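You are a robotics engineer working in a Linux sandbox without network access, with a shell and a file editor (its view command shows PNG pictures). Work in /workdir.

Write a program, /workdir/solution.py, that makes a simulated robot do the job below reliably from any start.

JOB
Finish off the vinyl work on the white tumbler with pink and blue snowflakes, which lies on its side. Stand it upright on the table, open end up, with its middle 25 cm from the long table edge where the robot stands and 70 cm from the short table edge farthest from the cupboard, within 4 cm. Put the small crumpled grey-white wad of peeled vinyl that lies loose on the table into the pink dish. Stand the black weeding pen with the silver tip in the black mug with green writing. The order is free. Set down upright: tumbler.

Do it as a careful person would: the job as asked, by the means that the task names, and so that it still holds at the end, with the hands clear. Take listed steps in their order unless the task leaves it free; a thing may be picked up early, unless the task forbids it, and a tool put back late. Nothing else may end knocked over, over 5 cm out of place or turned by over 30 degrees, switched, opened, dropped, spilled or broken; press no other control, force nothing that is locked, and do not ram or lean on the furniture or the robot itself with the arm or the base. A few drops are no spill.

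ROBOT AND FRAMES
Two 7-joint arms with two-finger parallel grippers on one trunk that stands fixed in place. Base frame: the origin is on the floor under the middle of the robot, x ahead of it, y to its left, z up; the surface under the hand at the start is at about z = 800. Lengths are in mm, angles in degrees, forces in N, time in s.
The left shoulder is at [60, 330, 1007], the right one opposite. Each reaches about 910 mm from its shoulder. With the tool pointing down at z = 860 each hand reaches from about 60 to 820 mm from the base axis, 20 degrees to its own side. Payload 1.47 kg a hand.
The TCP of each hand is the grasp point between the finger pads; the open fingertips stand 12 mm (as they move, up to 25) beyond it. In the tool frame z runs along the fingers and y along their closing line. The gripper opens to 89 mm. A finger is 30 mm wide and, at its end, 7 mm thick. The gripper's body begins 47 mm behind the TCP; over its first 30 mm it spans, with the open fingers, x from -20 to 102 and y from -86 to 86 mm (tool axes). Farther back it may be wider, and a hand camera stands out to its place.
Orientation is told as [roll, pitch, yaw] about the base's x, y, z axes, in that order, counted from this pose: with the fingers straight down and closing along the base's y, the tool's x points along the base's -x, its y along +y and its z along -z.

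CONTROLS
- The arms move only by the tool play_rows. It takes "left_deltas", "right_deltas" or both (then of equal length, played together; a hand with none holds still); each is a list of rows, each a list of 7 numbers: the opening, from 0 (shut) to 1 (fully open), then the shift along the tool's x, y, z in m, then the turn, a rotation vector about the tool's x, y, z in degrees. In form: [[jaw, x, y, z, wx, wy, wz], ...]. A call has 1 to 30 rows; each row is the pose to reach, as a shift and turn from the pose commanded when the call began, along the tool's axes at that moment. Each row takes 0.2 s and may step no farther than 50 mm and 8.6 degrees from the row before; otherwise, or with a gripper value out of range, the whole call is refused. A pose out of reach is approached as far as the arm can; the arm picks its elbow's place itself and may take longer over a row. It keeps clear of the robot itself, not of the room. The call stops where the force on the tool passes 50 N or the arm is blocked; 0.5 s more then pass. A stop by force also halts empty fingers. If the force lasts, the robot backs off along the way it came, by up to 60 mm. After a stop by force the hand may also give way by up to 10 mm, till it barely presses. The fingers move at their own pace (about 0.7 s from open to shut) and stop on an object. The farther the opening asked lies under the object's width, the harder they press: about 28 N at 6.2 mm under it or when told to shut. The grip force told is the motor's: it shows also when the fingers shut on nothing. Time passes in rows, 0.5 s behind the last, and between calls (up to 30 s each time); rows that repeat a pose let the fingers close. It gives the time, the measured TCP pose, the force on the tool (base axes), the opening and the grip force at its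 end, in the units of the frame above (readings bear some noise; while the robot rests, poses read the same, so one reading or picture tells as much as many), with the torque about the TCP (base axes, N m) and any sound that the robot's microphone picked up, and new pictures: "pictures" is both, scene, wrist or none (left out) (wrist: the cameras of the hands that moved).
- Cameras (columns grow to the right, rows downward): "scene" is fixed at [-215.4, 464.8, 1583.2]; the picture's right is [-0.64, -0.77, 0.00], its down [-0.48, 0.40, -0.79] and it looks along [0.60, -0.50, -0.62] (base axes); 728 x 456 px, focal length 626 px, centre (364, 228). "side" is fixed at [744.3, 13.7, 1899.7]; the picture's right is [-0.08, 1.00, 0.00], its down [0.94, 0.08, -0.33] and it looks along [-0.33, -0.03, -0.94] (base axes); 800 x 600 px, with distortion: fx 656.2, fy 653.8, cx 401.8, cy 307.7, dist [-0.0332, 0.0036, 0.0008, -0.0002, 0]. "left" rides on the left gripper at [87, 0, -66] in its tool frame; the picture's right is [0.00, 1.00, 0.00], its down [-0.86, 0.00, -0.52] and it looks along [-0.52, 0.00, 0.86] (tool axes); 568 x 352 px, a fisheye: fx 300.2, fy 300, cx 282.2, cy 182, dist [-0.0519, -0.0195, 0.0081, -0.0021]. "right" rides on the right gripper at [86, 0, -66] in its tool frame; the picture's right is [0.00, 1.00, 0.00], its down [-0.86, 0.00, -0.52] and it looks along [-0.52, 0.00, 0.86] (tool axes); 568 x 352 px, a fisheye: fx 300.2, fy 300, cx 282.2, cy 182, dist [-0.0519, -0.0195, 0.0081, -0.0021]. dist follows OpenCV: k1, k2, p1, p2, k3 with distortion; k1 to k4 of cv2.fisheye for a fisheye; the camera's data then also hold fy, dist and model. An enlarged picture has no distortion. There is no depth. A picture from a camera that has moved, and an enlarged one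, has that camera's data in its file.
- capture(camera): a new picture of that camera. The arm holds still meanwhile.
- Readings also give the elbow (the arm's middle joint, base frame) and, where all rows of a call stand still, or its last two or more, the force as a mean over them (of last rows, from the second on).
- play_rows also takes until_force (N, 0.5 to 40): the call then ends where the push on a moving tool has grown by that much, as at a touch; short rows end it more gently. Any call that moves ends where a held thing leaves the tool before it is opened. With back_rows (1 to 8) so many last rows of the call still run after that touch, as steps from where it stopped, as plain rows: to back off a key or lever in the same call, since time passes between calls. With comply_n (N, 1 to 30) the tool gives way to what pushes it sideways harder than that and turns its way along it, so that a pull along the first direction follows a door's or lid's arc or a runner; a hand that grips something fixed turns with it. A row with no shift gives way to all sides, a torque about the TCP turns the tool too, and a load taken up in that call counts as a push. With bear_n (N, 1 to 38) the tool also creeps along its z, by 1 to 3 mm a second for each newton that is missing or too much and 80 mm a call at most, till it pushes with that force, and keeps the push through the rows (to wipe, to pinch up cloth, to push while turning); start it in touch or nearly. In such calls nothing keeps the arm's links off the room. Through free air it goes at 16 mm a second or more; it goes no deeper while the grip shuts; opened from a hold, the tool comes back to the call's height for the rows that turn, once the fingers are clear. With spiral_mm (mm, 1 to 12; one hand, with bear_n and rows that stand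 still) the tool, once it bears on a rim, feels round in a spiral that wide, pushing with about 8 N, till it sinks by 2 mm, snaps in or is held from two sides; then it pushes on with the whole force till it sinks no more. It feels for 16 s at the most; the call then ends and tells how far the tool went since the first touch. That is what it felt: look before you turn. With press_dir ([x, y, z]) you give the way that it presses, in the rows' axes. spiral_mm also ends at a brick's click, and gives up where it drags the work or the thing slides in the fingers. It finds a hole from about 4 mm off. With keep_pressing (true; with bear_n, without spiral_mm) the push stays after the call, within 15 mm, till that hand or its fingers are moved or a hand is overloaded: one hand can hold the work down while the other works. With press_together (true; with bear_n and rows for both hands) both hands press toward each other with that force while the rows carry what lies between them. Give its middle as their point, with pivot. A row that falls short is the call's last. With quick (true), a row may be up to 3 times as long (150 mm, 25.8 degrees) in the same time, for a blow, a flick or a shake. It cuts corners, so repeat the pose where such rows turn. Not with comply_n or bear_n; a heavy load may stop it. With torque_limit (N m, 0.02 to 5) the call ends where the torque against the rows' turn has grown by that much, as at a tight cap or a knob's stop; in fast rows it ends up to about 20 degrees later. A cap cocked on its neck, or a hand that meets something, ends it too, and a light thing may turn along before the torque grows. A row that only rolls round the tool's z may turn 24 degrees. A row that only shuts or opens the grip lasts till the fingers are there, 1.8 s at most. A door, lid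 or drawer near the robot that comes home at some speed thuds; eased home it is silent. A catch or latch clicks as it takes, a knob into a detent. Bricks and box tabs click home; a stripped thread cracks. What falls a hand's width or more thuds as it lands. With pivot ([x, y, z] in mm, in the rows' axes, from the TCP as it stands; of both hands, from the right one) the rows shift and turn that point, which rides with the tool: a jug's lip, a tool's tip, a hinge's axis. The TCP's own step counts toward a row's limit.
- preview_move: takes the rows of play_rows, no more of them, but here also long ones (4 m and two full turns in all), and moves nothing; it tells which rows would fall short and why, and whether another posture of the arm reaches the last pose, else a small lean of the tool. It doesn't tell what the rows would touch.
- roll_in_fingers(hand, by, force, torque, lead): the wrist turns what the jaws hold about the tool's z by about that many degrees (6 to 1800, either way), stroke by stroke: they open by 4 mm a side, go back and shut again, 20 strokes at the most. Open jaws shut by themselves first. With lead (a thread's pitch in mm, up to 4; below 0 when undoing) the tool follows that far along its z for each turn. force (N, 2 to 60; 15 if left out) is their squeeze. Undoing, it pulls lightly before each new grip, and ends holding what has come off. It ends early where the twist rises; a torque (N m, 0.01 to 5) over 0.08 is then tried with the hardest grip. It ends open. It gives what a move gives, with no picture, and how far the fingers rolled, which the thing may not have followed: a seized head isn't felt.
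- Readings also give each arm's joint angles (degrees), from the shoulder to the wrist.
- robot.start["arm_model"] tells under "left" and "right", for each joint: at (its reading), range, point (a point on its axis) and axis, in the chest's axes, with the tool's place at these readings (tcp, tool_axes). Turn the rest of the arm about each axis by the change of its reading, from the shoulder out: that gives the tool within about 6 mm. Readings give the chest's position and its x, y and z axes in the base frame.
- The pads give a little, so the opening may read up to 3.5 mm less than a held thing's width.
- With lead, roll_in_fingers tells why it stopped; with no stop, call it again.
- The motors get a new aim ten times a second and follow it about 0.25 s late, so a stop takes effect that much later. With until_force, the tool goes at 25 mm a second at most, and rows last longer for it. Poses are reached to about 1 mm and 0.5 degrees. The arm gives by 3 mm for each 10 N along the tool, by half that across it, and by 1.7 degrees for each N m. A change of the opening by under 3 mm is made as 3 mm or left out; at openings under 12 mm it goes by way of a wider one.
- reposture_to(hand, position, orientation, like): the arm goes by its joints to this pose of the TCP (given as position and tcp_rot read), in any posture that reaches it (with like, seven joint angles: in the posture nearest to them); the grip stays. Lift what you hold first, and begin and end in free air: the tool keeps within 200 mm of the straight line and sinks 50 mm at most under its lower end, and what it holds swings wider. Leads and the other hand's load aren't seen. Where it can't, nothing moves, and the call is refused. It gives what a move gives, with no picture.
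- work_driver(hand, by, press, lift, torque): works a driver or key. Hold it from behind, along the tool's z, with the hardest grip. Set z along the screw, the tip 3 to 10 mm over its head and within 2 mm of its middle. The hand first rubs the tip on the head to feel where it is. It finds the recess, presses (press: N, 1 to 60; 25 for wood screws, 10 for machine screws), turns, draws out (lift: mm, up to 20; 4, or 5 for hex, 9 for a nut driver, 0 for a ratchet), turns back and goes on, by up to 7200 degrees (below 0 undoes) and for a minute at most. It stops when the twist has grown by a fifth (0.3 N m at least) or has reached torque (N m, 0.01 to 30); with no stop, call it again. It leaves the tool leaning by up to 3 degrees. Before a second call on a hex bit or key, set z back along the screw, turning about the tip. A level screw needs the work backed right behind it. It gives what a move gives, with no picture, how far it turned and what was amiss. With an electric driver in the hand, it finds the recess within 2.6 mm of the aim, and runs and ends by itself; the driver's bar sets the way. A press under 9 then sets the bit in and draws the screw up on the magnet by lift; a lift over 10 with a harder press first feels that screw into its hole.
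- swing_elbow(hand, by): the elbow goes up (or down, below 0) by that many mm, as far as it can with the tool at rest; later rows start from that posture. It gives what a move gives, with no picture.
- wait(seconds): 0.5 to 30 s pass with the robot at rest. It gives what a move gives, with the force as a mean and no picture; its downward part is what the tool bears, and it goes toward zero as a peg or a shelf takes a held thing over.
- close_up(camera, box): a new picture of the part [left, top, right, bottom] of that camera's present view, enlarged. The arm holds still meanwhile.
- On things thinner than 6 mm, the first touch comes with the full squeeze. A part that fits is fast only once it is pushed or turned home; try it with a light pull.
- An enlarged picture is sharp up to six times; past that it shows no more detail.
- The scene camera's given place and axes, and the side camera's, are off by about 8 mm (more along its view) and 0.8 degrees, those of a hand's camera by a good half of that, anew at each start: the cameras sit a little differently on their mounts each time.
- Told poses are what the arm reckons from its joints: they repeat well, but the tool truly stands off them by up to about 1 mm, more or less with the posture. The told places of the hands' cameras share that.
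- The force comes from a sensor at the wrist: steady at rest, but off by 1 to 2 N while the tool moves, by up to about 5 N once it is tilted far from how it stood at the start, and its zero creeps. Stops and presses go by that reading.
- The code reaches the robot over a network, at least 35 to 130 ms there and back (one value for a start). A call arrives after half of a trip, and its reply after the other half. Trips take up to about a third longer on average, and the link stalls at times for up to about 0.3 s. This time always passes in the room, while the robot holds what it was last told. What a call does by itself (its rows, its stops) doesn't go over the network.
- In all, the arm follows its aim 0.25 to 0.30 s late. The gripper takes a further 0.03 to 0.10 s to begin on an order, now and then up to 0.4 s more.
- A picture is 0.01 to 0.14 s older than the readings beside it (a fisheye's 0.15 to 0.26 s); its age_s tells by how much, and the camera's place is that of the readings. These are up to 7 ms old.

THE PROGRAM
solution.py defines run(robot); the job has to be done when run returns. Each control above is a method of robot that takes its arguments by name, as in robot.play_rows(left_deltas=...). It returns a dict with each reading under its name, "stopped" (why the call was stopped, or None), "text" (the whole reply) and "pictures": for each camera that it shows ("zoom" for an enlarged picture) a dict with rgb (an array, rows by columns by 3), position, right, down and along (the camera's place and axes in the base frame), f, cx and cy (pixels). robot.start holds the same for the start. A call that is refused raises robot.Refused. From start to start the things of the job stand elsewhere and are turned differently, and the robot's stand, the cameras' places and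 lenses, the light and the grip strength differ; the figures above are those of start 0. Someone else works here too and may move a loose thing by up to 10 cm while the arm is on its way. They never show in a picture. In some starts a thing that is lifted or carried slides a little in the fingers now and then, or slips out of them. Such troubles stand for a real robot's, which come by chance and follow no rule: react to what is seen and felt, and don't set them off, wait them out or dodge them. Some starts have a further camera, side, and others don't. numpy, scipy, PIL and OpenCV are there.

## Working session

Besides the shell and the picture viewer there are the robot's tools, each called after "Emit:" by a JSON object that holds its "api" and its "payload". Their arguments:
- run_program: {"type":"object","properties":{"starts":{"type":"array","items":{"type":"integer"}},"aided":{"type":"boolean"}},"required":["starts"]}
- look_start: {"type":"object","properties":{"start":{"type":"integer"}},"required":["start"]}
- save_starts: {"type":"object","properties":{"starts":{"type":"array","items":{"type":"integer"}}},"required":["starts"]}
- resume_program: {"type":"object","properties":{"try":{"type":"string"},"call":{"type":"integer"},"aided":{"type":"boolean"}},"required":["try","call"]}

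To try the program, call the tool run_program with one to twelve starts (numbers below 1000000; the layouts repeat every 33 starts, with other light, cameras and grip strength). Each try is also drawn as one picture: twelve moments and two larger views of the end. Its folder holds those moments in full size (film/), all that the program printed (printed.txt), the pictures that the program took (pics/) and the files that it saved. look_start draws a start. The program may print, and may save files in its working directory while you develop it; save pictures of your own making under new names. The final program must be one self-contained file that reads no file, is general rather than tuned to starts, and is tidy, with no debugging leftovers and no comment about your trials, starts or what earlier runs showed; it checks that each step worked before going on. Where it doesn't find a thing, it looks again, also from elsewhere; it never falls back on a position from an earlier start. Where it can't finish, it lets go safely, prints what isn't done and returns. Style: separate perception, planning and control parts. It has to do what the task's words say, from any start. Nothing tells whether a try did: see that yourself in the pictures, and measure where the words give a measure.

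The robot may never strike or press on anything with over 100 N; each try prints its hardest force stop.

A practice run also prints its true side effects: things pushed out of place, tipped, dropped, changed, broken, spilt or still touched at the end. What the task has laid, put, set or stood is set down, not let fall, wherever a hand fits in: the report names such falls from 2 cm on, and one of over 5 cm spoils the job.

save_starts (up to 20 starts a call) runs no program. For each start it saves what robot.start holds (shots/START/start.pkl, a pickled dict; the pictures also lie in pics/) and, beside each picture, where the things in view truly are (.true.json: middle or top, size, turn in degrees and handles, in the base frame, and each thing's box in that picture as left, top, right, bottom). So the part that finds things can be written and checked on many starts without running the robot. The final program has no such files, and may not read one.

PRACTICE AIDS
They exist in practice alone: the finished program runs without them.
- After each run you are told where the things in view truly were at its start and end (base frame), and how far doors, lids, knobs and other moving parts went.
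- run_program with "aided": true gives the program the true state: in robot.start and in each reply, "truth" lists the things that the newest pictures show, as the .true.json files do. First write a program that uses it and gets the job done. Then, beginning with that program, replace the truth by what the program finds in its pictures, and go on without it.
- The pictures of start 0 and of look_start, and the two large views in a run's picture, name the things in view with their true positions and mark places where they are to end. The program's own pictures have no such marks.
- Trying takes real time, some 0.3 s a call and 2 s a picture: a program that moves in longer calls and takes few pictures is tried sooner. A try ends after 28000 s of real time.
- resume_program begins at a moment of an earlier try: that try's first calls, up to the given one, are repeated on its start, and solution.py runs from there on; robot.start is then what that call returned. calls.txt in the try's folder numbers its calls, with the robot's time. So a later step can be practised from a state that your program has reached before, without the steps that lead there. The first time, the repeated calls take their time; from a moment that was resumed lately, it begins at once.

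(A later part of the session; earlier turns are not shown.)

View /workdir/runs/050_start342/film.png

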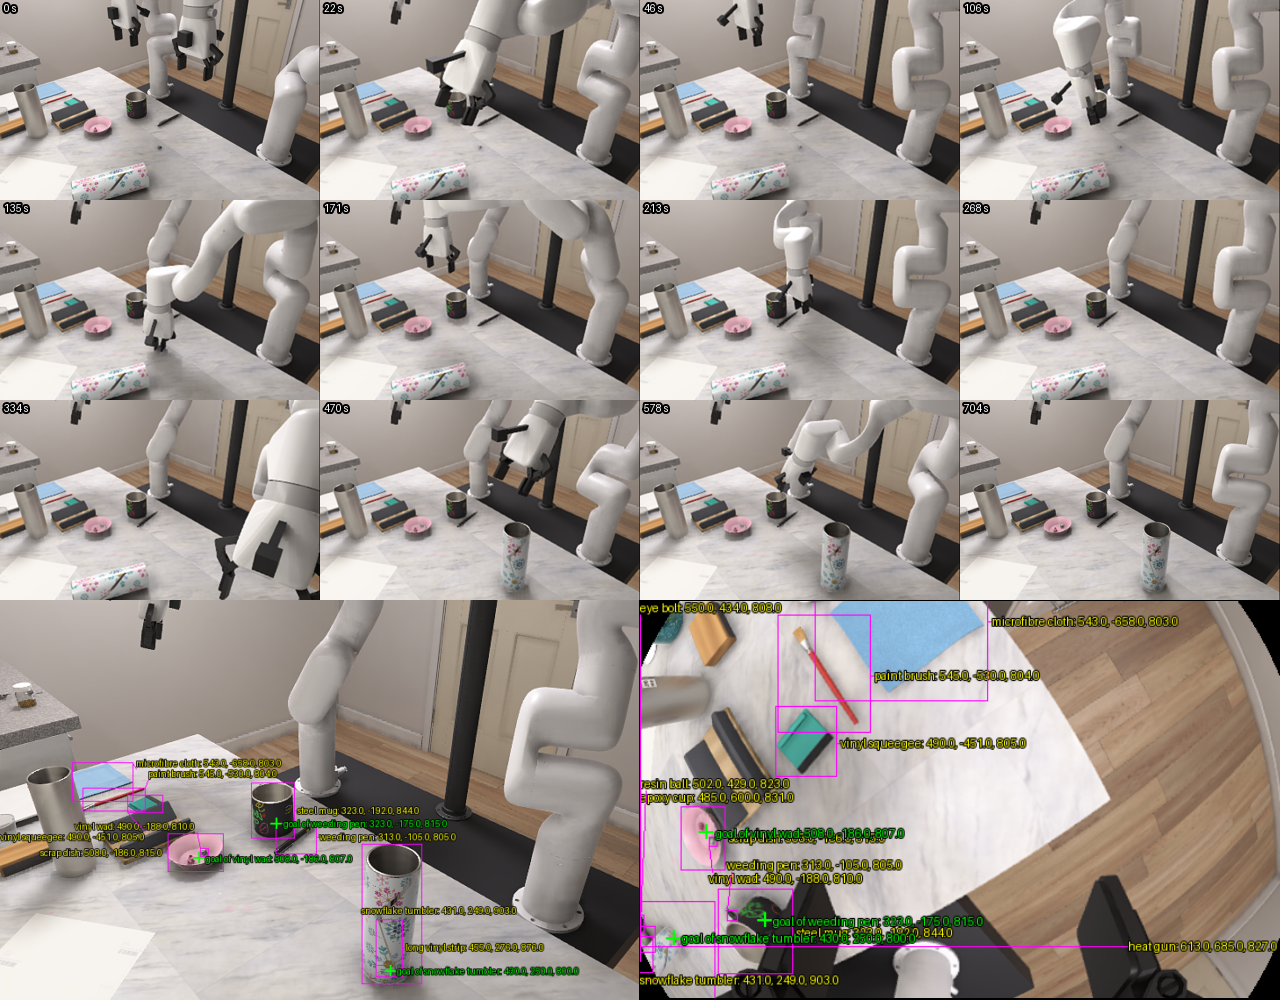

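```bash
cd /workdir; cat src/31_room.py; sed -n 1,28p src/50_observe.py;  sed -n 56,255p src/50_observe.py; ls runs/050_start342 runs/050_start342/pics | head -20
```

```text
def fingertip_reach(opening):
    """How far the fingertips stand beyond the TCP at an opening."""
    return float(np.interp(opening, [0, 13, 25, 40, 55, 71, 80, 89],
                           [24.4, 25.3, 25.1, 24.1, 22.0, 18.5, 15.7, 12.0]))


def hand_spheres(opening):
    """Rows of x, y, z and radius that cover the hand, in the tool's frame."""
    tip, pad = fingertip_reach(opening), opening / 2
    knuckle = np.array([0.0, np.interp(opening, [0, 40, 71, 89], [44, 62, 73, 78]),
                        np.interp(opening, [0, 40, 71, 89], [-44, -50, -60, -69])])
    root = np.array([0.0, pad + 8.0, tip - 42.0])
    half = [[x, pad + 3.5, tip - 3.5, 3.5] for x in (-11.5, 0.0, 11.5)]
    half += [[x, pad + 6.5, tip - back, 6.5] for x in (-8.5, 8.5) for back in (13, 24, 35)]
    half += [[*(root + share * (knuckle - root)), 11.0] for share in (0.1, 0.55, 1.0)]
    half += [[0, 32, -67, 23], [0, 24, -100, 31], [0, 14, -135, 40]]
    middle = [[0, 0, -69, 23], [-42, 0, -101, 24], [91, 0, -82, 22], [58, 0, -108, 14],
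              [0, 0, -180, 52], [0, 0, -235, 60]]
    half = np.array(half)
    return np.vstack([half, half * [1, -1, 1, 1], middle])


def placed(spheres, poses):
    """The spheres of a tool frame at each of the poses, in the base frame."""
    return np.vstack([np.c_[pose.to_base(spheres[:, :3]), spheres[:, 3]] for pose in poses])


class Room:
    """What one hand has to keep clear of."""

    WANTED = 25.0

    def __init__(self, scene, arms, idle_spheres, without=None):
        self.scene = scene
        self.things = scene.things(without)
        self.shoulders = [arm.shoulder for arm in arms.values()]
        self.idle = idle_spheres

    def gap(self, spheres):
        """Least gap to the known things, the table and the robot itself."""
        centres, radii = spheres[:, :3], spheres[:, 3]
        gaps = [thing.distance(centres) for thing in self.things]
        gaps.append(np.where(radii > 10.0, centres[:, 2] - self.scene.table_z, 1e3))
        gaps += [wall_distance(centres, shoulder, (0.0, -300.0), (0.0, 30.0)) - 95.0
                 for shoulder in self.shoulders]
        apart = np.linalg.norm(centres[:, None] - self.idle[:, :3], axis=-1) - self.idle[:, 3]
        gaps.append(apart.min(axis=1) - 20.0)
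        return float((np.min(gaps, axis=0) - radii).min())

    def cost(self, spheres, least=3.0):
        """Grows as the spheres come near anything; infinite where they touch."""
        gap = self.gap(spheres)
        if gap < least:
            return np.inf
        cost = 2.0 * max(0.0, self.WANTED - gap)
        if self.scene.clutter is not None:
            gap = (self.scene.clutter.distance(spheres[:, :3]) - spheres[:, 3]).min()
            cost += float(np.clip(self.WANTED - gap, 0.0, 100.0))
        return cost


# ---------------------------------------------------------------------------
# The job: looking
# ---------------------------------------------------------------------------

FINDERS = {"tumbler": find_lying_tumbler, "dish": find_dish, "mug": find_mug,
           "pen": find_pen, "wad": find_wad}

# To look at a thing: the camera's distance, how far around it to enlarge, the tool's tilts.
FROM_ABOVE, ASLANT = (31, 15, 0, 45), (0, 62, -5)
CLOSE_LOOKS = {"tumbler": (330.0, 145.0, FROM_ABOVE), "dish": (300.0, 80.0, FROM_ABOVE),
               "mug": (320.0, 105.0, ASLANT), "pen": (280.0, 90.0, FROM_ABOVE),
               "wad": (280.0, 47.0, FROM_ABOVE)}

# Places of the left camera (x, y, height over the table, yaw, tilt); the right one mirrors them.
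SWEEPS = (((420, 240, 400, -90, 0), (490, 200, 410, 0, 0), (500, 220, 450, 0, 31),
           (700, 190, 420, 0, 31), (640, 520, 400, 15, 31), (330, 760, 400, 45, 31)),
          ((400, 180, 380, -30, 31), (600, 200, 380, -20, 10), (620, 380, 400, 0, 31),
           (450, 450, 380, 20, 10), (400, 800, 430, 50, 40)))


class Observer:
    """Moves the cameras and keeps the scene up to date."""

    def __init__(self, hands, pilot, planner, scene):
        self.hands, self.pilot, self.planner, self.scene = hands, pilot, planner, scene
        self.cameras = {side: Camera(side) for side in SIDES}
        self.sweeps = itertools.cycle(SWEEPS)
        self.table = Grid(REACH_LOW, REACH_HIGH, 2.0)
                wide = self.view_from(side, pose)
                if wide:
                    yield wide, self.zoom(wide, target, reach)

    def look_down(self, target, distance, reach, tilts=FROM_ABOVE, turn=0):
        def looks(outward):
            return [(0.1 * abs(swing - turn) + 3.0 * rank, outward + swing, tilt)
                    for swing in (0, -40, 40, -80, 80) for rank, tilt in enumerate(tilts)]
        for views in self.views_of(target, distance, reach, looks):
            return views
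        raise Setback("no camera can be brought over the place")

    def slanted_views(self, target, reach, toward, leeway, is_hidden=lambda eye: False):
        """Enlarged views of a target from cameras that stand off toward about this bearing."""
        distance = CLOSE_LOOKS["wad"][0]

        def looks(outward):
            for (flip, tilt), swing in itertools.product(((0, -10), (180, 72)),
                                                         np.linspace(-leeway, leeway, 5)):
                yaw = toward + flip + swing
                eye = aimed(tool_axes(yaw, tilt), target, distance).to_base(CAMERA_PLACE)
                cost = 0.1 * abs(swing) + 0.05 * abs(wrap(yaw - outward)) + 50.0 * is_hidden(eye)
                yield cost, yaw, tilt
        return (close for _, close in self.views_of(target, distance, reach, looks))

    def sweep(self):
        """Views of the whole table, from other places than the last time."""
        views, stops = [self.view(side) for side in SIDES], next(self.sweeps)
        for side, sign in zip(SIDES, (1.0, -1.0)):
            for x, y, height, yaw, tilt in stops:
                axes = tool_axes(sign * yaw, tilt)
                place = np.array([x, sign * y, self.scene.table_z + height])
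                views.append(self.view_from(side, Pose(place - axes @ CAMERA_PLACE, axes)))
        return [view for view in views if view]

    def survey(self):
        """Learns the cameras' mounts, the table and roughly where things are."""
        scene, views = self.scene, []
        for _ in SWEEPS:
            views += self.sweep()
            for _ in range(2):
                scene.table_z = calibrate(views, self.cameras, scene.table_z)
            scene.long_edge, scene.short_edge = find_edges(views, scene.table_z)
            for name, finder in FINDERS.items():
                setattr(scene, name, finder(views, self.table, scene))
            if scene.short_edge and len(scene.things()) == len(FINDERS):
                break
        scene.clutter = Clutter(views, scene)

    def examine(self, name, guess):
        """Looks for a thing at and around a guess; gives the close view that fixed its place."""
        distance, reach, tilts = CLOSE_LOOKS[name]
        turns = [0, 80, -80]
        for _ in range(5):
            target = guess.centre + (MUG_HEIGHT / 2 * UP if name == "mug" else 0.0)
            try:
                wide, close = self.look_down(target, distance, reach, tilts, turns[0])
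            except Setback:
                break
            near = Grid.around(target, 1.3 * reach, reach / 90.0)
            found = FINDERS[name]([close], near, self.scene)
            if found and level_distance(found.centre, target) < 0.3 * reach:
                setattr(self.scene, name, found)
                return close if name != "wad" or self.lies_on_table(found, close) else None
            around = Grid.around(target, 260.0, 1.5)
            found = found or FINDERS[name]([wide], around, self.scene)
            if name == "tumbler" and not found and self.sees_tumbler_standing(wide, around):
                return close
            if not found or level_distance(found.centre, target) < 0.3 * reach:
                turns.pop(0)
            guess = found or guess
            setattr(self.scene, name, guess)
            if not turns:
                break
        return None

    def lies_on_table(self, wad, first):
        """Whether a look from another side bears out that it is no raised look-alike."""
        scene, offset = self.scene, wad.centre - first.position
        leeway = 180 if np.hypot(*offset[:2]) < 0.1 * abs(offset[2]) else 90
        highest = 1.0 if scene.clutter.surrounds(wad.centre) else 15.0
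        for close in self.slanted_views(wad.centre, 47.0, bearing(offset), leeway, scene.hides_wad):
            found = find_wad([close], Grid.around(wad.centre, 40.0, 0.5), scene, expected=True)
            if found:
                return (level_distance(found.centre, wad.centre) < 20.0
                        and parallax_rise(first, wad.centre, close, found.centre) < highest)
        return False

    def locate(self, name):
        """Fixes a thing's place: where it was last seen or else anywhere on the table."""
        scene, guess = self.scene, getattr(self.scene, name)
        close = guess and self.examine(name, guess)
        for _ in SWEEPS:
            overview = [] if close else self.sweep()
            while not close and len(scene.look_alikes) < 3:
                guess = FINDERS[name](overview, self.table, scene)
                if guess is None:
                    break
                close = self.examine(name, guess)
                scene.look_alikes.append(guess)
            scene.look_alikes = []
        if not close:
            raise Setback(f"the {name} was not found")
        return close

    def sees_tumbler_standing(self, view, grid):
        """Follows up a hint in a view by a look from straight above."""
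        hint = find_standing_tumbler([view], grid, self.scene)
        if hint is None:
            return False
        self.scene.tumbler = hint
        top, _ = self.look_down(hint.at(hint.length), 250.0, 70.0)
        found = find_standing_tumbler([top], Grid.around(hint.foot, 100.0, 2.0), self.scene)
        self.scene.tumbler = found or hint
        return found is not None

    def tell_ends_apart(self):
        """Makes the lying tumbler's closed end its foot."""
        for tumbler in (self.scene.tumbler, self.scene.tumbler.reversed()):
            def looks(_, inward=bearing(tumbler.axis)):
                return [(abs(tilt - best) + 0.5 * abs(swing), inward + flip + swing, tilt)
                        for flip, best, tilts in ((0, 75, (85, 75, 68)), (180, -12, (-15, -8)))
                        for tilt in tilts for swing in (0, -20, 20, -35, 35)]
            for _, close in itertools.islice(self.views_of(tumbler.foot, 300.0, 60.0, looks), 2):
                is_open = foot_is_open(close, tumbler)
                if is_open is not None:
                    tumbler = tumbler.reversed() if is_open else tumbler
                    bottom = tumbler.at(TUMBLER_WRAP - TUMBLER_LENGTH)
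                    self.scene.tumbler = Rod(bottom, tumbler.axis, TUMBLER_LENGTH, TUMBLER_RADIUS)
                    return
        raise Setback("the tumbler's open end can't be told from its bottom")

    def look_into_dish(self):
        """Gives the grey wads that lie in the dish."""
        pink, grey = dish_contents(self.locate("dish"), self.scene.dish)
        self.scene.dish.scraps = pink + grey
        return grey

    def sees_wad_under_rim(self):
        """Looks under the dish's rim from one side after the other."""
        scene = self.scene
        nearest = bearing(scene.wad.centre - scene.dish.centre) if scene.wad else 180.0
        for outward in nearest + np.array([0.0, 90.0, -90.0, 180.0]):
            spot = scene.dish.centre + DISH_RADIUS * heading(outward)
            close = next(self.slanted_views(spot, 60.0, outward, 40), None)
            found = close and find_wad_under_rim(close, scene)
            if found:
                scene.wad = found
                return True
        return False

    def prepare(self, name):
        """Finds a thing and the place where it is to go; gives the close view of the thing."""
        if name == "wad":
            self.look_into_dish()
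        elif name == "pen":
            self.locate("mug")
        elif self.scene.short_edge is None:
            raise Setback("the table's edges were not found")
        close = self.locate(name)
        if name == "wad":
            self.scene.wad.flap = find_flap(close, self.scene.wad, self.scene)
        elif name == "tumbler" and not self.scene.tumbler.stands:
            self.tell_ends_apart()
        return close

    def confirm(self, name, before, view):
        """Makes sure that a thing is still under the hand; gives a small shift of its place."""
        thing = getattr(self.scene, name)
        if name == "tumbler":
            if (shows_print(view, thing) if thing.stands
                    else tumbler_is_unmoved(before, view, thing)):
                return np.zeros(3)
        elif name == "wad":
            near = Grid.around(thing.centre, 32.0, 0.5)
            found = find_wad([view], near, self.scene, expected=True)
            if found and level_distance(found.centre, thing.centre) < 12.0:
                return (found.centre - thing.centre) * [1, 1, 0]
        else:
            found = find_pen([view], Grid.around(thing.centre, 120.0, 1.0), self.scene)
            if (found and level_distance(found.centre, thing.centre) < 12.0
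                    and abs(found.axis @ thing.axis) > 0.99):
                shift = (found.centre - thing.centre) * [1, 1, 0]
                return shift - (shift @ thing.axis) * thing.axis
        raise Setback(f"the {name} is no longer where it was")

    def dish_has_moved(self, view):
        dish = self.scene.dish
        found = find_dish([view], Grid.around(dish.centre, 180.0, 1.5), self.scene)
        if found is None:
            raise Setback("the dish is no longer where it was")
        if level_distance(found.centre, dish.centre) < 6.0:
            return False
        self.scene.dish = dish.moved_to(found.centre)
        return True

    def mug_is_unmoved(self, view):
        centre, sharpness = fit_rim([view], self.scene.mug.centre)
        return sharpness > 0.33 and level_distance(centre, self.scene.mug.centre) < 7.0

runs/050_start342:
calls.txt
film
film.png
pics
printed.txt
solution.py

runs/050_start342/pics:
000_left.json
000_left.png
000_right.json
000_right.png
000_scene.json
000_scene.png
000_side.json
000_side.png
001_left.json
001_left.png
002_right.json
```

```bash
cd /workdir; ls; ls src dev; wc -l src/*.py solution.py
```

```text
dev
exp
final_v1.py
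final_v2.py
final_v3.py
lib_dev.py
pics
runs
shots
solution.py
src
start0
trace.txt
dev:
a.png
b.png
build.py
clean1.py
clean2.py
closes.py
d.py
ed.py
flap.py
flap_edit.py
fw.py
g.py
k.py
lint.py
lt.py
m_left_0.png
m_scene_0.png
m_scene_12.png
m_side_0.png
mc.py
o.py
over.py
p.py
pm.py
show.py
slideset.pkl
slideset.py
slidetest.py
slips.py
slips.sh
sub.py
sum.py
t.sh
unw.py
ur.py
ur2.py
v.py
wadset.pkl
wadset.py
wadstat.py
wf.py
wf2.py
wf3.py
wf4.py
x1.py
x2.py

src:
00_head.py
10_things.py
20_view.py
21_table.py
22_find.py
23_rods.py
24_clutter.py
25_checks.py
30_arm.py
31_room.py
32_plan.py
40_control.py
50_observe.py
51_job.py
   140 src/00_head.py
   188 src/10_things.py
   200 src/20_view.py
   121 src/21_table.py
   231 src/22_find.py
   182 src/23_rods.py
    63 src/24_clutter.py
   133 src/25_checks.py
    90 src/30_arm.py
    61 src/31_room.py
   404 src/32_plan.py
   155 src/40_control.py
   274 src/50_observe.py
   313 src/51_job.py
  2565 solution.py
  5120 total
```

```bash
cd /workdir; sed -n 1,420p solution.py
```

```text
"""Finish the vinyl work: wad into the dish, pen into the mug, tumbler upright.

Parts: geometry helpers, perception (pictures to things), planning (things to
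hand poses), control (hand poses to robot calls) and the job that ties them.
Lengths are in mm and angles in degrees, in the robot's base frame.
"""
import itertools
from dataclasses import dataclass, field

import cv2
import numpy as np
from scipy import ndimage
from scipy.optimize import least_squares
from scipy.spatial.transform import Rotation

SIDES = ("left", "right")
UP = np.array([0.0, 0.0, 1.0])

# The job.
FROM_LONG_EDGE = 250.0
FROM_SHORT_EDGE = 700.0
GOAL_TOLERANCE = 40.0

# The things.
NOMINAL_TABLE_Z = 800.0
TUMBLER_RADIUS, TUMBLER_LENGTH = 37.0, 205.0
TUMBLER_WRAP = 213.0  # with the vinyl that stands over its bottom
DISH_RADIUS, DISH_HEIGHT, DISH_FLOOR_RADIUS, DISH_FLOOR = 54.0, 30.0, 33.0, 4.0
MUG_RADIUS, MUG_HEIGHT, MUG_FLOOR, MUG_HANDLE_REACH = 43.5, 89.0, 12.0, 77.0
PEN_RADIUS, PEN_LENGTH, PEN_CONE = 6.0, 137.0, 24.0
WAD_RADIUS, WAD_HEIGHT = 8.5, 12.0

# The part of the room that is mapped, and the part in which the things are looked for.
SURVEY_LOW, SURVEY_HIGH = (100.0, -800.0), (980.0, 1150.0)
REACH_LOW, REACH_HIGH = (130.0, -700.0), (860.0, 700.0)
LEFT_SHOULDER, DOWNWARD_REACH = (60.0, 330.0), 750.0

# The hand.
FULL_OPENING = 88.8
TOOL_DOWN = np.diag([-1.0, 1.0, -1.0])
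CAMERA_PLACE = np.array([87.0, 0.0, -66.0])
CAMERA_TILT = 31.0


# ---------------------------------------------------------------------------
# Geometry
# ---------------------------------------------------------------------------

def other_side(side):
    return "right" if side == "left" else "left"


def unit(vector):
    vector = np.asarray(vector, float)
    return vector / np.linalg.norm(vector)


def heading(angle):
    """Level unit vector (or vectors) at the given angle from the base's x."""
    angle = np.radians(angle)
    return np.stack([np.cos(angle), np.sin(angle), np.zeros_like(angle)], -1)


def bearing(vector):
    return float(np.degrees(np.arctan2(vector[1], vector[0])))


def wrap(angle):
    return (angle + 180.0) % 360.0 - 180.0


def level_distance(a, b):
    return float(np.hypot(a[0] - b[0], a[1] - b[1]))


def level_distances(points, centre):
    return np.hypot(points[..., 0] - centre[0], points[..., 1] - centre[1])


def at_height(point, z):
    return np.array([point[0], point[1], z], float)


def in_reach(points):
    x, y = LEFT_SHOULDER
    return np.hypot(points[..., 0] - x, np.abs(points[..., 1]) - y) < DOWNWARD_REACH


def turn_about(axis, angle):
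    return cv2.Rodrigues(np.asarray(axis, float) * np.radians(angle))[0]


def turn_between(first, second):
    """Rotation vector (degrees, base axes) that takes one frame to the other."""
    return Rotation.from_matrix(second @ first.T).as_rotvec(degrees=True)


def tool_axes(yaw, tilt=0.0):
    """Fingers down with the camera toward `yaw`, then tipped toward the camera."""
    return turn_about(UP, yaw + 180.0) @ turn_about([0, 1, 0], tilt) @ TOOL_DOWN


@dataclass
class Pose:
    """Place and axes (as columns) of a tool."""
    p: np.ndarray
    axes: np.ndarray

    def shifted(self, shift):
        return Pose(self.p + shift, self.axes)

    def backed(self, distance):
        return self.shifted(-distance * self.axes[:, 2])

    def to_base(self, points):
        return self.p + np.asarray(points) @ self.axes.T

    def to_tool(self, points):
        return (np.asarray(points) - self.p) @ self.axes

    def distance_to(self, other):
        return float(np.linalg.norm(other.p - self.p))

    def angle_to(self, other):
        return float(np.linalg.norm(turn_between(self.axes, other.axes)))

    def steps_to(self, other, length, angle):
        """Poses along the straight way to `other`, no farther apart than given."""
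        shift, turn = other.p - self.p, turn_between(self.axes, other.axes)
        count = max(1, int(np.ceil(max(np.linalg.norm(shift) / length,
                                       np.linalg.norm(turn) / angle))))
        return [Pose(self.p + shift * k / count, turn_about(turn, k / count) @ self.axes)
                for k in range(1, count + 1)]


def read_pose(readings, side):
    turn = Rotation.from_euler("xyz", readings[f"{side}_tcp_rot"], degrees=True)
    return Pose(np.array(readings[f"{side}_position"], float), turn.as_matrix() @ TOOL_DOWN)


# ---------------------------------------------------------------------------
# What is known of the table and the things on it
# ---------------------------------------------------------------------------

def hoops(centres, axis, radius):
    """Points on circles of a radius around each of the centres."""
    across = unit(np.cross(axis, [0.1, 0.7, 0.7] if abs(axis[0]) > 0.5 else [1.0, 0.0, 0.0]))
    ring = heading(np.arange(0.0, 360.0, 20.0))[:, :2] @ [across, np.cross(axis, across)]
    return (np.reshape(centres, (-1, 1, 3)) + radius * ring).reshape(-1, 3)


@dataclass
class Rod:
    """The tumbler or the pen: `axis` runs from the end that is to stand."""
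    foot: np.ndarray
    axis: np.ndarray
    length: float
    radius: float

    def at(self, distance):
        return self.foot + np.multiply.outer(distance, self.axis)

    @property
    def centre(self):
        return self.at(self.length / 2)

    @property
    def lowest(self):
        ends = self.at(np.array([0.0, self.length]))
        return ends[:, 2].min() - self.radius * np.hypot(*self.axis[:2])

    @property
    def stands(self):
        return abs(self.axis[2]) > 0.7

    def reversed(self):
        return Rod(self.at(self.length), -self.axis, self.length, self.radius)

    def lying_on(self, table_z):
        """Where it would lie if it fell straight down."""
        axis = heading(bearing(self.axis))
        centre = at_height(self.centre, table_z + self.radius)
        return Rod(centre - self.length / 2 * axis, axis, self.length, self.radius)

    def centred(self):
        """In a tool's frame: as the closing fingers line it up between them."""
        return Rod(self.foot * [1, 0, 1], unit(self.axis * [1, 0, 1]), self.length, self.radius)

    def in_tool(self, pose):
        return Rod(pose.to_tool(self.foot), self.axis @ pose.axes, self.length, self.radius)

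    def in_base(self, pose):
        return Rod(pose.to_base(self.foot), pose.axes @ self.axis, self.length, self.radius)

    def spheres(self):
        count = int(self.length / self.radius) + 1
        centres = self.at(np.linspace(self.radius, self.length - self.radius, count))
        return np.c_[centres, np.full(count, self.radius)]

    def outlines(self):
        margin = 4.0 + 0.35 * self.radius
        ends = self.at(np.array([-margin, self.length + margin]))
        return [hoops(ends, self.axis, self.radius + 4.0)]

    def distance(self, points):
        along = (points - self.foot) @ self.axis
        beside = np.linalg.norm(points - self.at(along), axis=-1) - self.radius
        beyond = np.abs(along - self.length / 2) - self.length / 2
        return np.where((beside < 0) | (beyond < 0), np.maximum(beside, beyond),
                        np.hypot(beside, beyond))


def wall_distance(points, centre, low, high):
    """Distance to a round wall that runs from `low` to `high` (radius, height)."""
    offset = points - centre
    section = np.stack([np.hypot(offset[..., 0], offset[..., 1]), offset[..., 2]], -1) - low
    span = np.subtract(high, low)
    share = np.clip(section @ span / (span @ span), 0.0, 1.0)
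    return np.linalg.norm(section - share[..., None] * span, axis=-1)


@dataclass
class Wad:
    """`flap` is the bearing of the pink flap that sticks out at its foot, if it was seen."""
    centre: np.ndarray
    flap: float = None

    def outlines(self):
        return [hoops(self.centre, UP, WAD_RADIUS + 3.0)]

    def distance(self, points):
        return np.linalg.norm(points - self.centre, axis=-1) - WAD_RADIUS


@dataclass
class Dish:
    """`centre` lies on the table; `scraps` are the wads that lie in the dish."""
    centre: np.ndarray
    scraps: list = field(default_factory=list)

    def moved_to(self, centre):
        return Dish(centre, [Wad(scrap.centre + centre - self.centre) for scrap in self.scraps])

    def outlines(self):
        return [np.vstack([hoops(self.centre, UP, DISH_FLOOR_RADIUS + 4.0),
                           hoops(self.centre + DISH_HEIGHT * UP, UP, DISH_RADIUS + 4.0)])]

    def distance(self, points):
        wall = wall_distance(points, self.centre, (DISH_FLOOR_RADIUS, 1.0),
                             (DISH_RADIUS - 1.0, DISH_HEIGHT - 1.0)) - 1.0
        return np.min([wall] + [scrap.distance(points) for scrap in self.scraps], axis=0)


@dataclass
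class Mug:
    """`centre` lies on the table; `handle` is the handle's bearing, if it was seen."""
    centre: np.ndarray
    handle: float = None

    def outlines(self):
        parts = [hoops([self.centre, self.centre + MUG_HEIGHT * UP], UP, MUG_RADIUS + 4.0)]
        if self.handle is not None:
            bow = [self.centre + reach * heading(self.handle) + height * UP
                   for reach in (MUG_RADIUS, MUG_HANDLE_REACH - 8.0) for height in (15.0, 80.0)]
            parts.append(hoops(bow, UP, 11.0))
        return parts

    def distance(self, points):
        radius = MUG_RADIUS - 2.0
        wall = wall_distance(points, self.centre, (radius, 0.0), (radius, MUG_HEIGHT - 2.0)) - 2.0
        radius = MUG_HANDLE_REACH - 16.0
        if self.handle is None:
            handle = wall_distance(points, self.centre, (radius, 0.0), (radius, 66.0)) - 16.0
        else:
            foot = self.centre + radius * heading(self.handle)
            handle = wall_distance(points, foot, (0.0, 0.0), (0.0, 66.0)) - 16.0
        return np.minimum(wall, handle)


@dataclass
class Scene:
    """All that is known; a thing that has not been found is None."""
    table_z: float = NOMINAL_TABLE_Z
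    long_edge: tuple = None
    short_edge: tuple = None
    clutter: object = None
    tumbler: Rod = None
    pen: Rod = None
    wad: Wad = None
    dish: Dish = None
    mug: Mug = None
    look_alikes: list = field(default_factory=list)
    wad_rolls_at: float = None  # the yaw of a pinch under which the wad began to roll

    def inside_table(self, points):
        """Distance from the nearer of the known edges (inward normal, offset)."""
        depths = [points @ edge[0] - edge[1] for edge in (self.long_edge, self.short_edge) if edge]
        return np.min(depths + [np.full(np.shape(points)[:-1], 1e3)], axis=0)

    def tumbler_goal(self):
        normals = np.array([self.long_edge[0][:2], self.short_edge[0][:2]])
        offsets = [self.long_edge[1] + FROM_LONG_EDGE, self.short_edge[1] + FROM_SHORT_EDGE]
        return at_height(np.linalg.solve(normals, offsets), self.table_z)

    def wad_is_under_rim(self):
        return (self.wad is not None and self.dish is not None
                and level_distance(self.wad.centre, self.dish.centre) < DISH_RADIUS + 12.0)

    def hides_wad(self, eye):
        """Whether another thing stands between the wad and an eye."""
        sight = self.wad.centre + np.outer(np.arange(10.0, 150.0, 5.0), unit(eye - self.wad.centre))
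        return any(thing.distance(sight).min() < WAD_RADIUS for thing in self.things(without="wad"))

    def put_in_place(self, name, thing):
        """Notes the room that a thing takes up once it is where the job wants it."""
        if name == "wad":
            self.wad = None
        elif name == "pen":
            self.pen = Rod(self.mug.centre, UP, MUG_FLOOR + PEN_LENGTH, MUG_RADIUS + 20.0)
        else:
            self.tumbler = Rod(at_height(thing.foot, self.table_z), UP, thing.length, thing.radius)

    def things(self, without=None):
        names = ("tumbler", "pen", "wad", "dish", "mug")
        return [getattr(self, name) for name in names
                if name != without and getattr(self, name) is not None]


# ---------------------------------------------------------------------------
# Perception: pictures and maps
# ---------------------------------------------------------------------------

def blur(image, sigma):
    return cv2.GaussianBlur(image.astype(np.float32), (0, 0), sigma)


def masked_blur(image, mask, sigma):
    """Local mean of an image over the pixels of a mask."""
    weight = mask.astype(np.float32)
    if image.ndim == 3:
        return blur(image * weight[..., None], sigma) / (blur(weight, sigma)[..., None] + 1e-6)
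    return blur(image * weight, sigma) / (blur(weight, sigma) + 1e-6)


def ramp(values, low, high):
    """0 at `low`, 1 at `high` and straight between them."""
    return np.clip((values - low) / (high - low), 0.0, 1.0)


def disc(radius):
    return cv2.getStructuringElement(cv2.MORPH_ELLIPSE, (2 * int(radius) + 1,) * 2)


def best_cell(score):
    return np.array(np.unravel_index(np.argmax(score), score.shape))


class Grid:
    """A level map: rows run along the base's x and columns along its y."""

    def __init__(self, low, high, step):
        self.low, self.step = np.array(low[:2], float), float(step)
        self.shape = tuple(int(n) + 1 for n in (np.array(high[:2]) - self.low) / step)

    @classmethod
    def around(cls, centre, reach, step):
        return cls(centre[:2] - reach, centre[:2] + reach, step)

    def at_step(self, step):
        return Grid(self.low, self.place(np.subtract(self.shape, 1), 0.0), step)

    def place(self, cells, z):
        level = self.low + self.step * np.asarray(cells, float)
        return np.concatenate([level, np.full(level.shape[:-1] + (1,), z)], -1)

    def cell(self, points):
        return (np.asarray(points)[..., :2] - self.low) / self.step

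    def points(self, z):
        return self.place(np.moveaxis(np.indices(self.shape), 0, -1), z)


@dataclass
class Camera:
    """What is learnt about a hand's camera.

    `mount` (shift and turn in the tool's axes) corrects its told place and
    `tint` is the colour that it gives to the grey table.
    """
    side: str
    mount: np.ndarray = field(default_factory=lambda: np.zeros(6))
    tint: np.ndarray = None


class View:
    """A picture of a hand's camera; in `colour` the table is about (1, 1, 1)."""

    def __init__(self, picture, camera, tool, opening):
        self.camera, self.tool = camera, tool
        self.height, self.width = picture["rgb"].shape[:2]
        self.focal = np.array([picture["f"], picture.get("fy", picture["f"])], float)
        self.middle = np.array([picture["cx"], picture["cy"]], float)
        self.lens = picture["dist"] if picture.get("model") == "fisheye" else None
        told = np.column_stack([picture[name] for name in ("right", "down", "along")])
        self.told = Pose(np.array(picture["position"], float),
                         Rotation.from_matrix(told).as_matrix())
        self.clear = self.clear_pixels(opening)
        self.colour = self.balanced(picture["rgb"].astype(np.float32) + 2.0)

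    def frame(self, mount=None):
        mount = self.camera.mount if mount is None else mount
        return Pose(self.told.p + self.tool.axes @ mount[:3],
                    turn_about(self.tool.axes @ mount[3:], 1.0) @ self.told.axes)

    @property
    def position(self):
        return self.frame().p

    def pixels(self, points):
        local = self.frame().to_tool(points)
```

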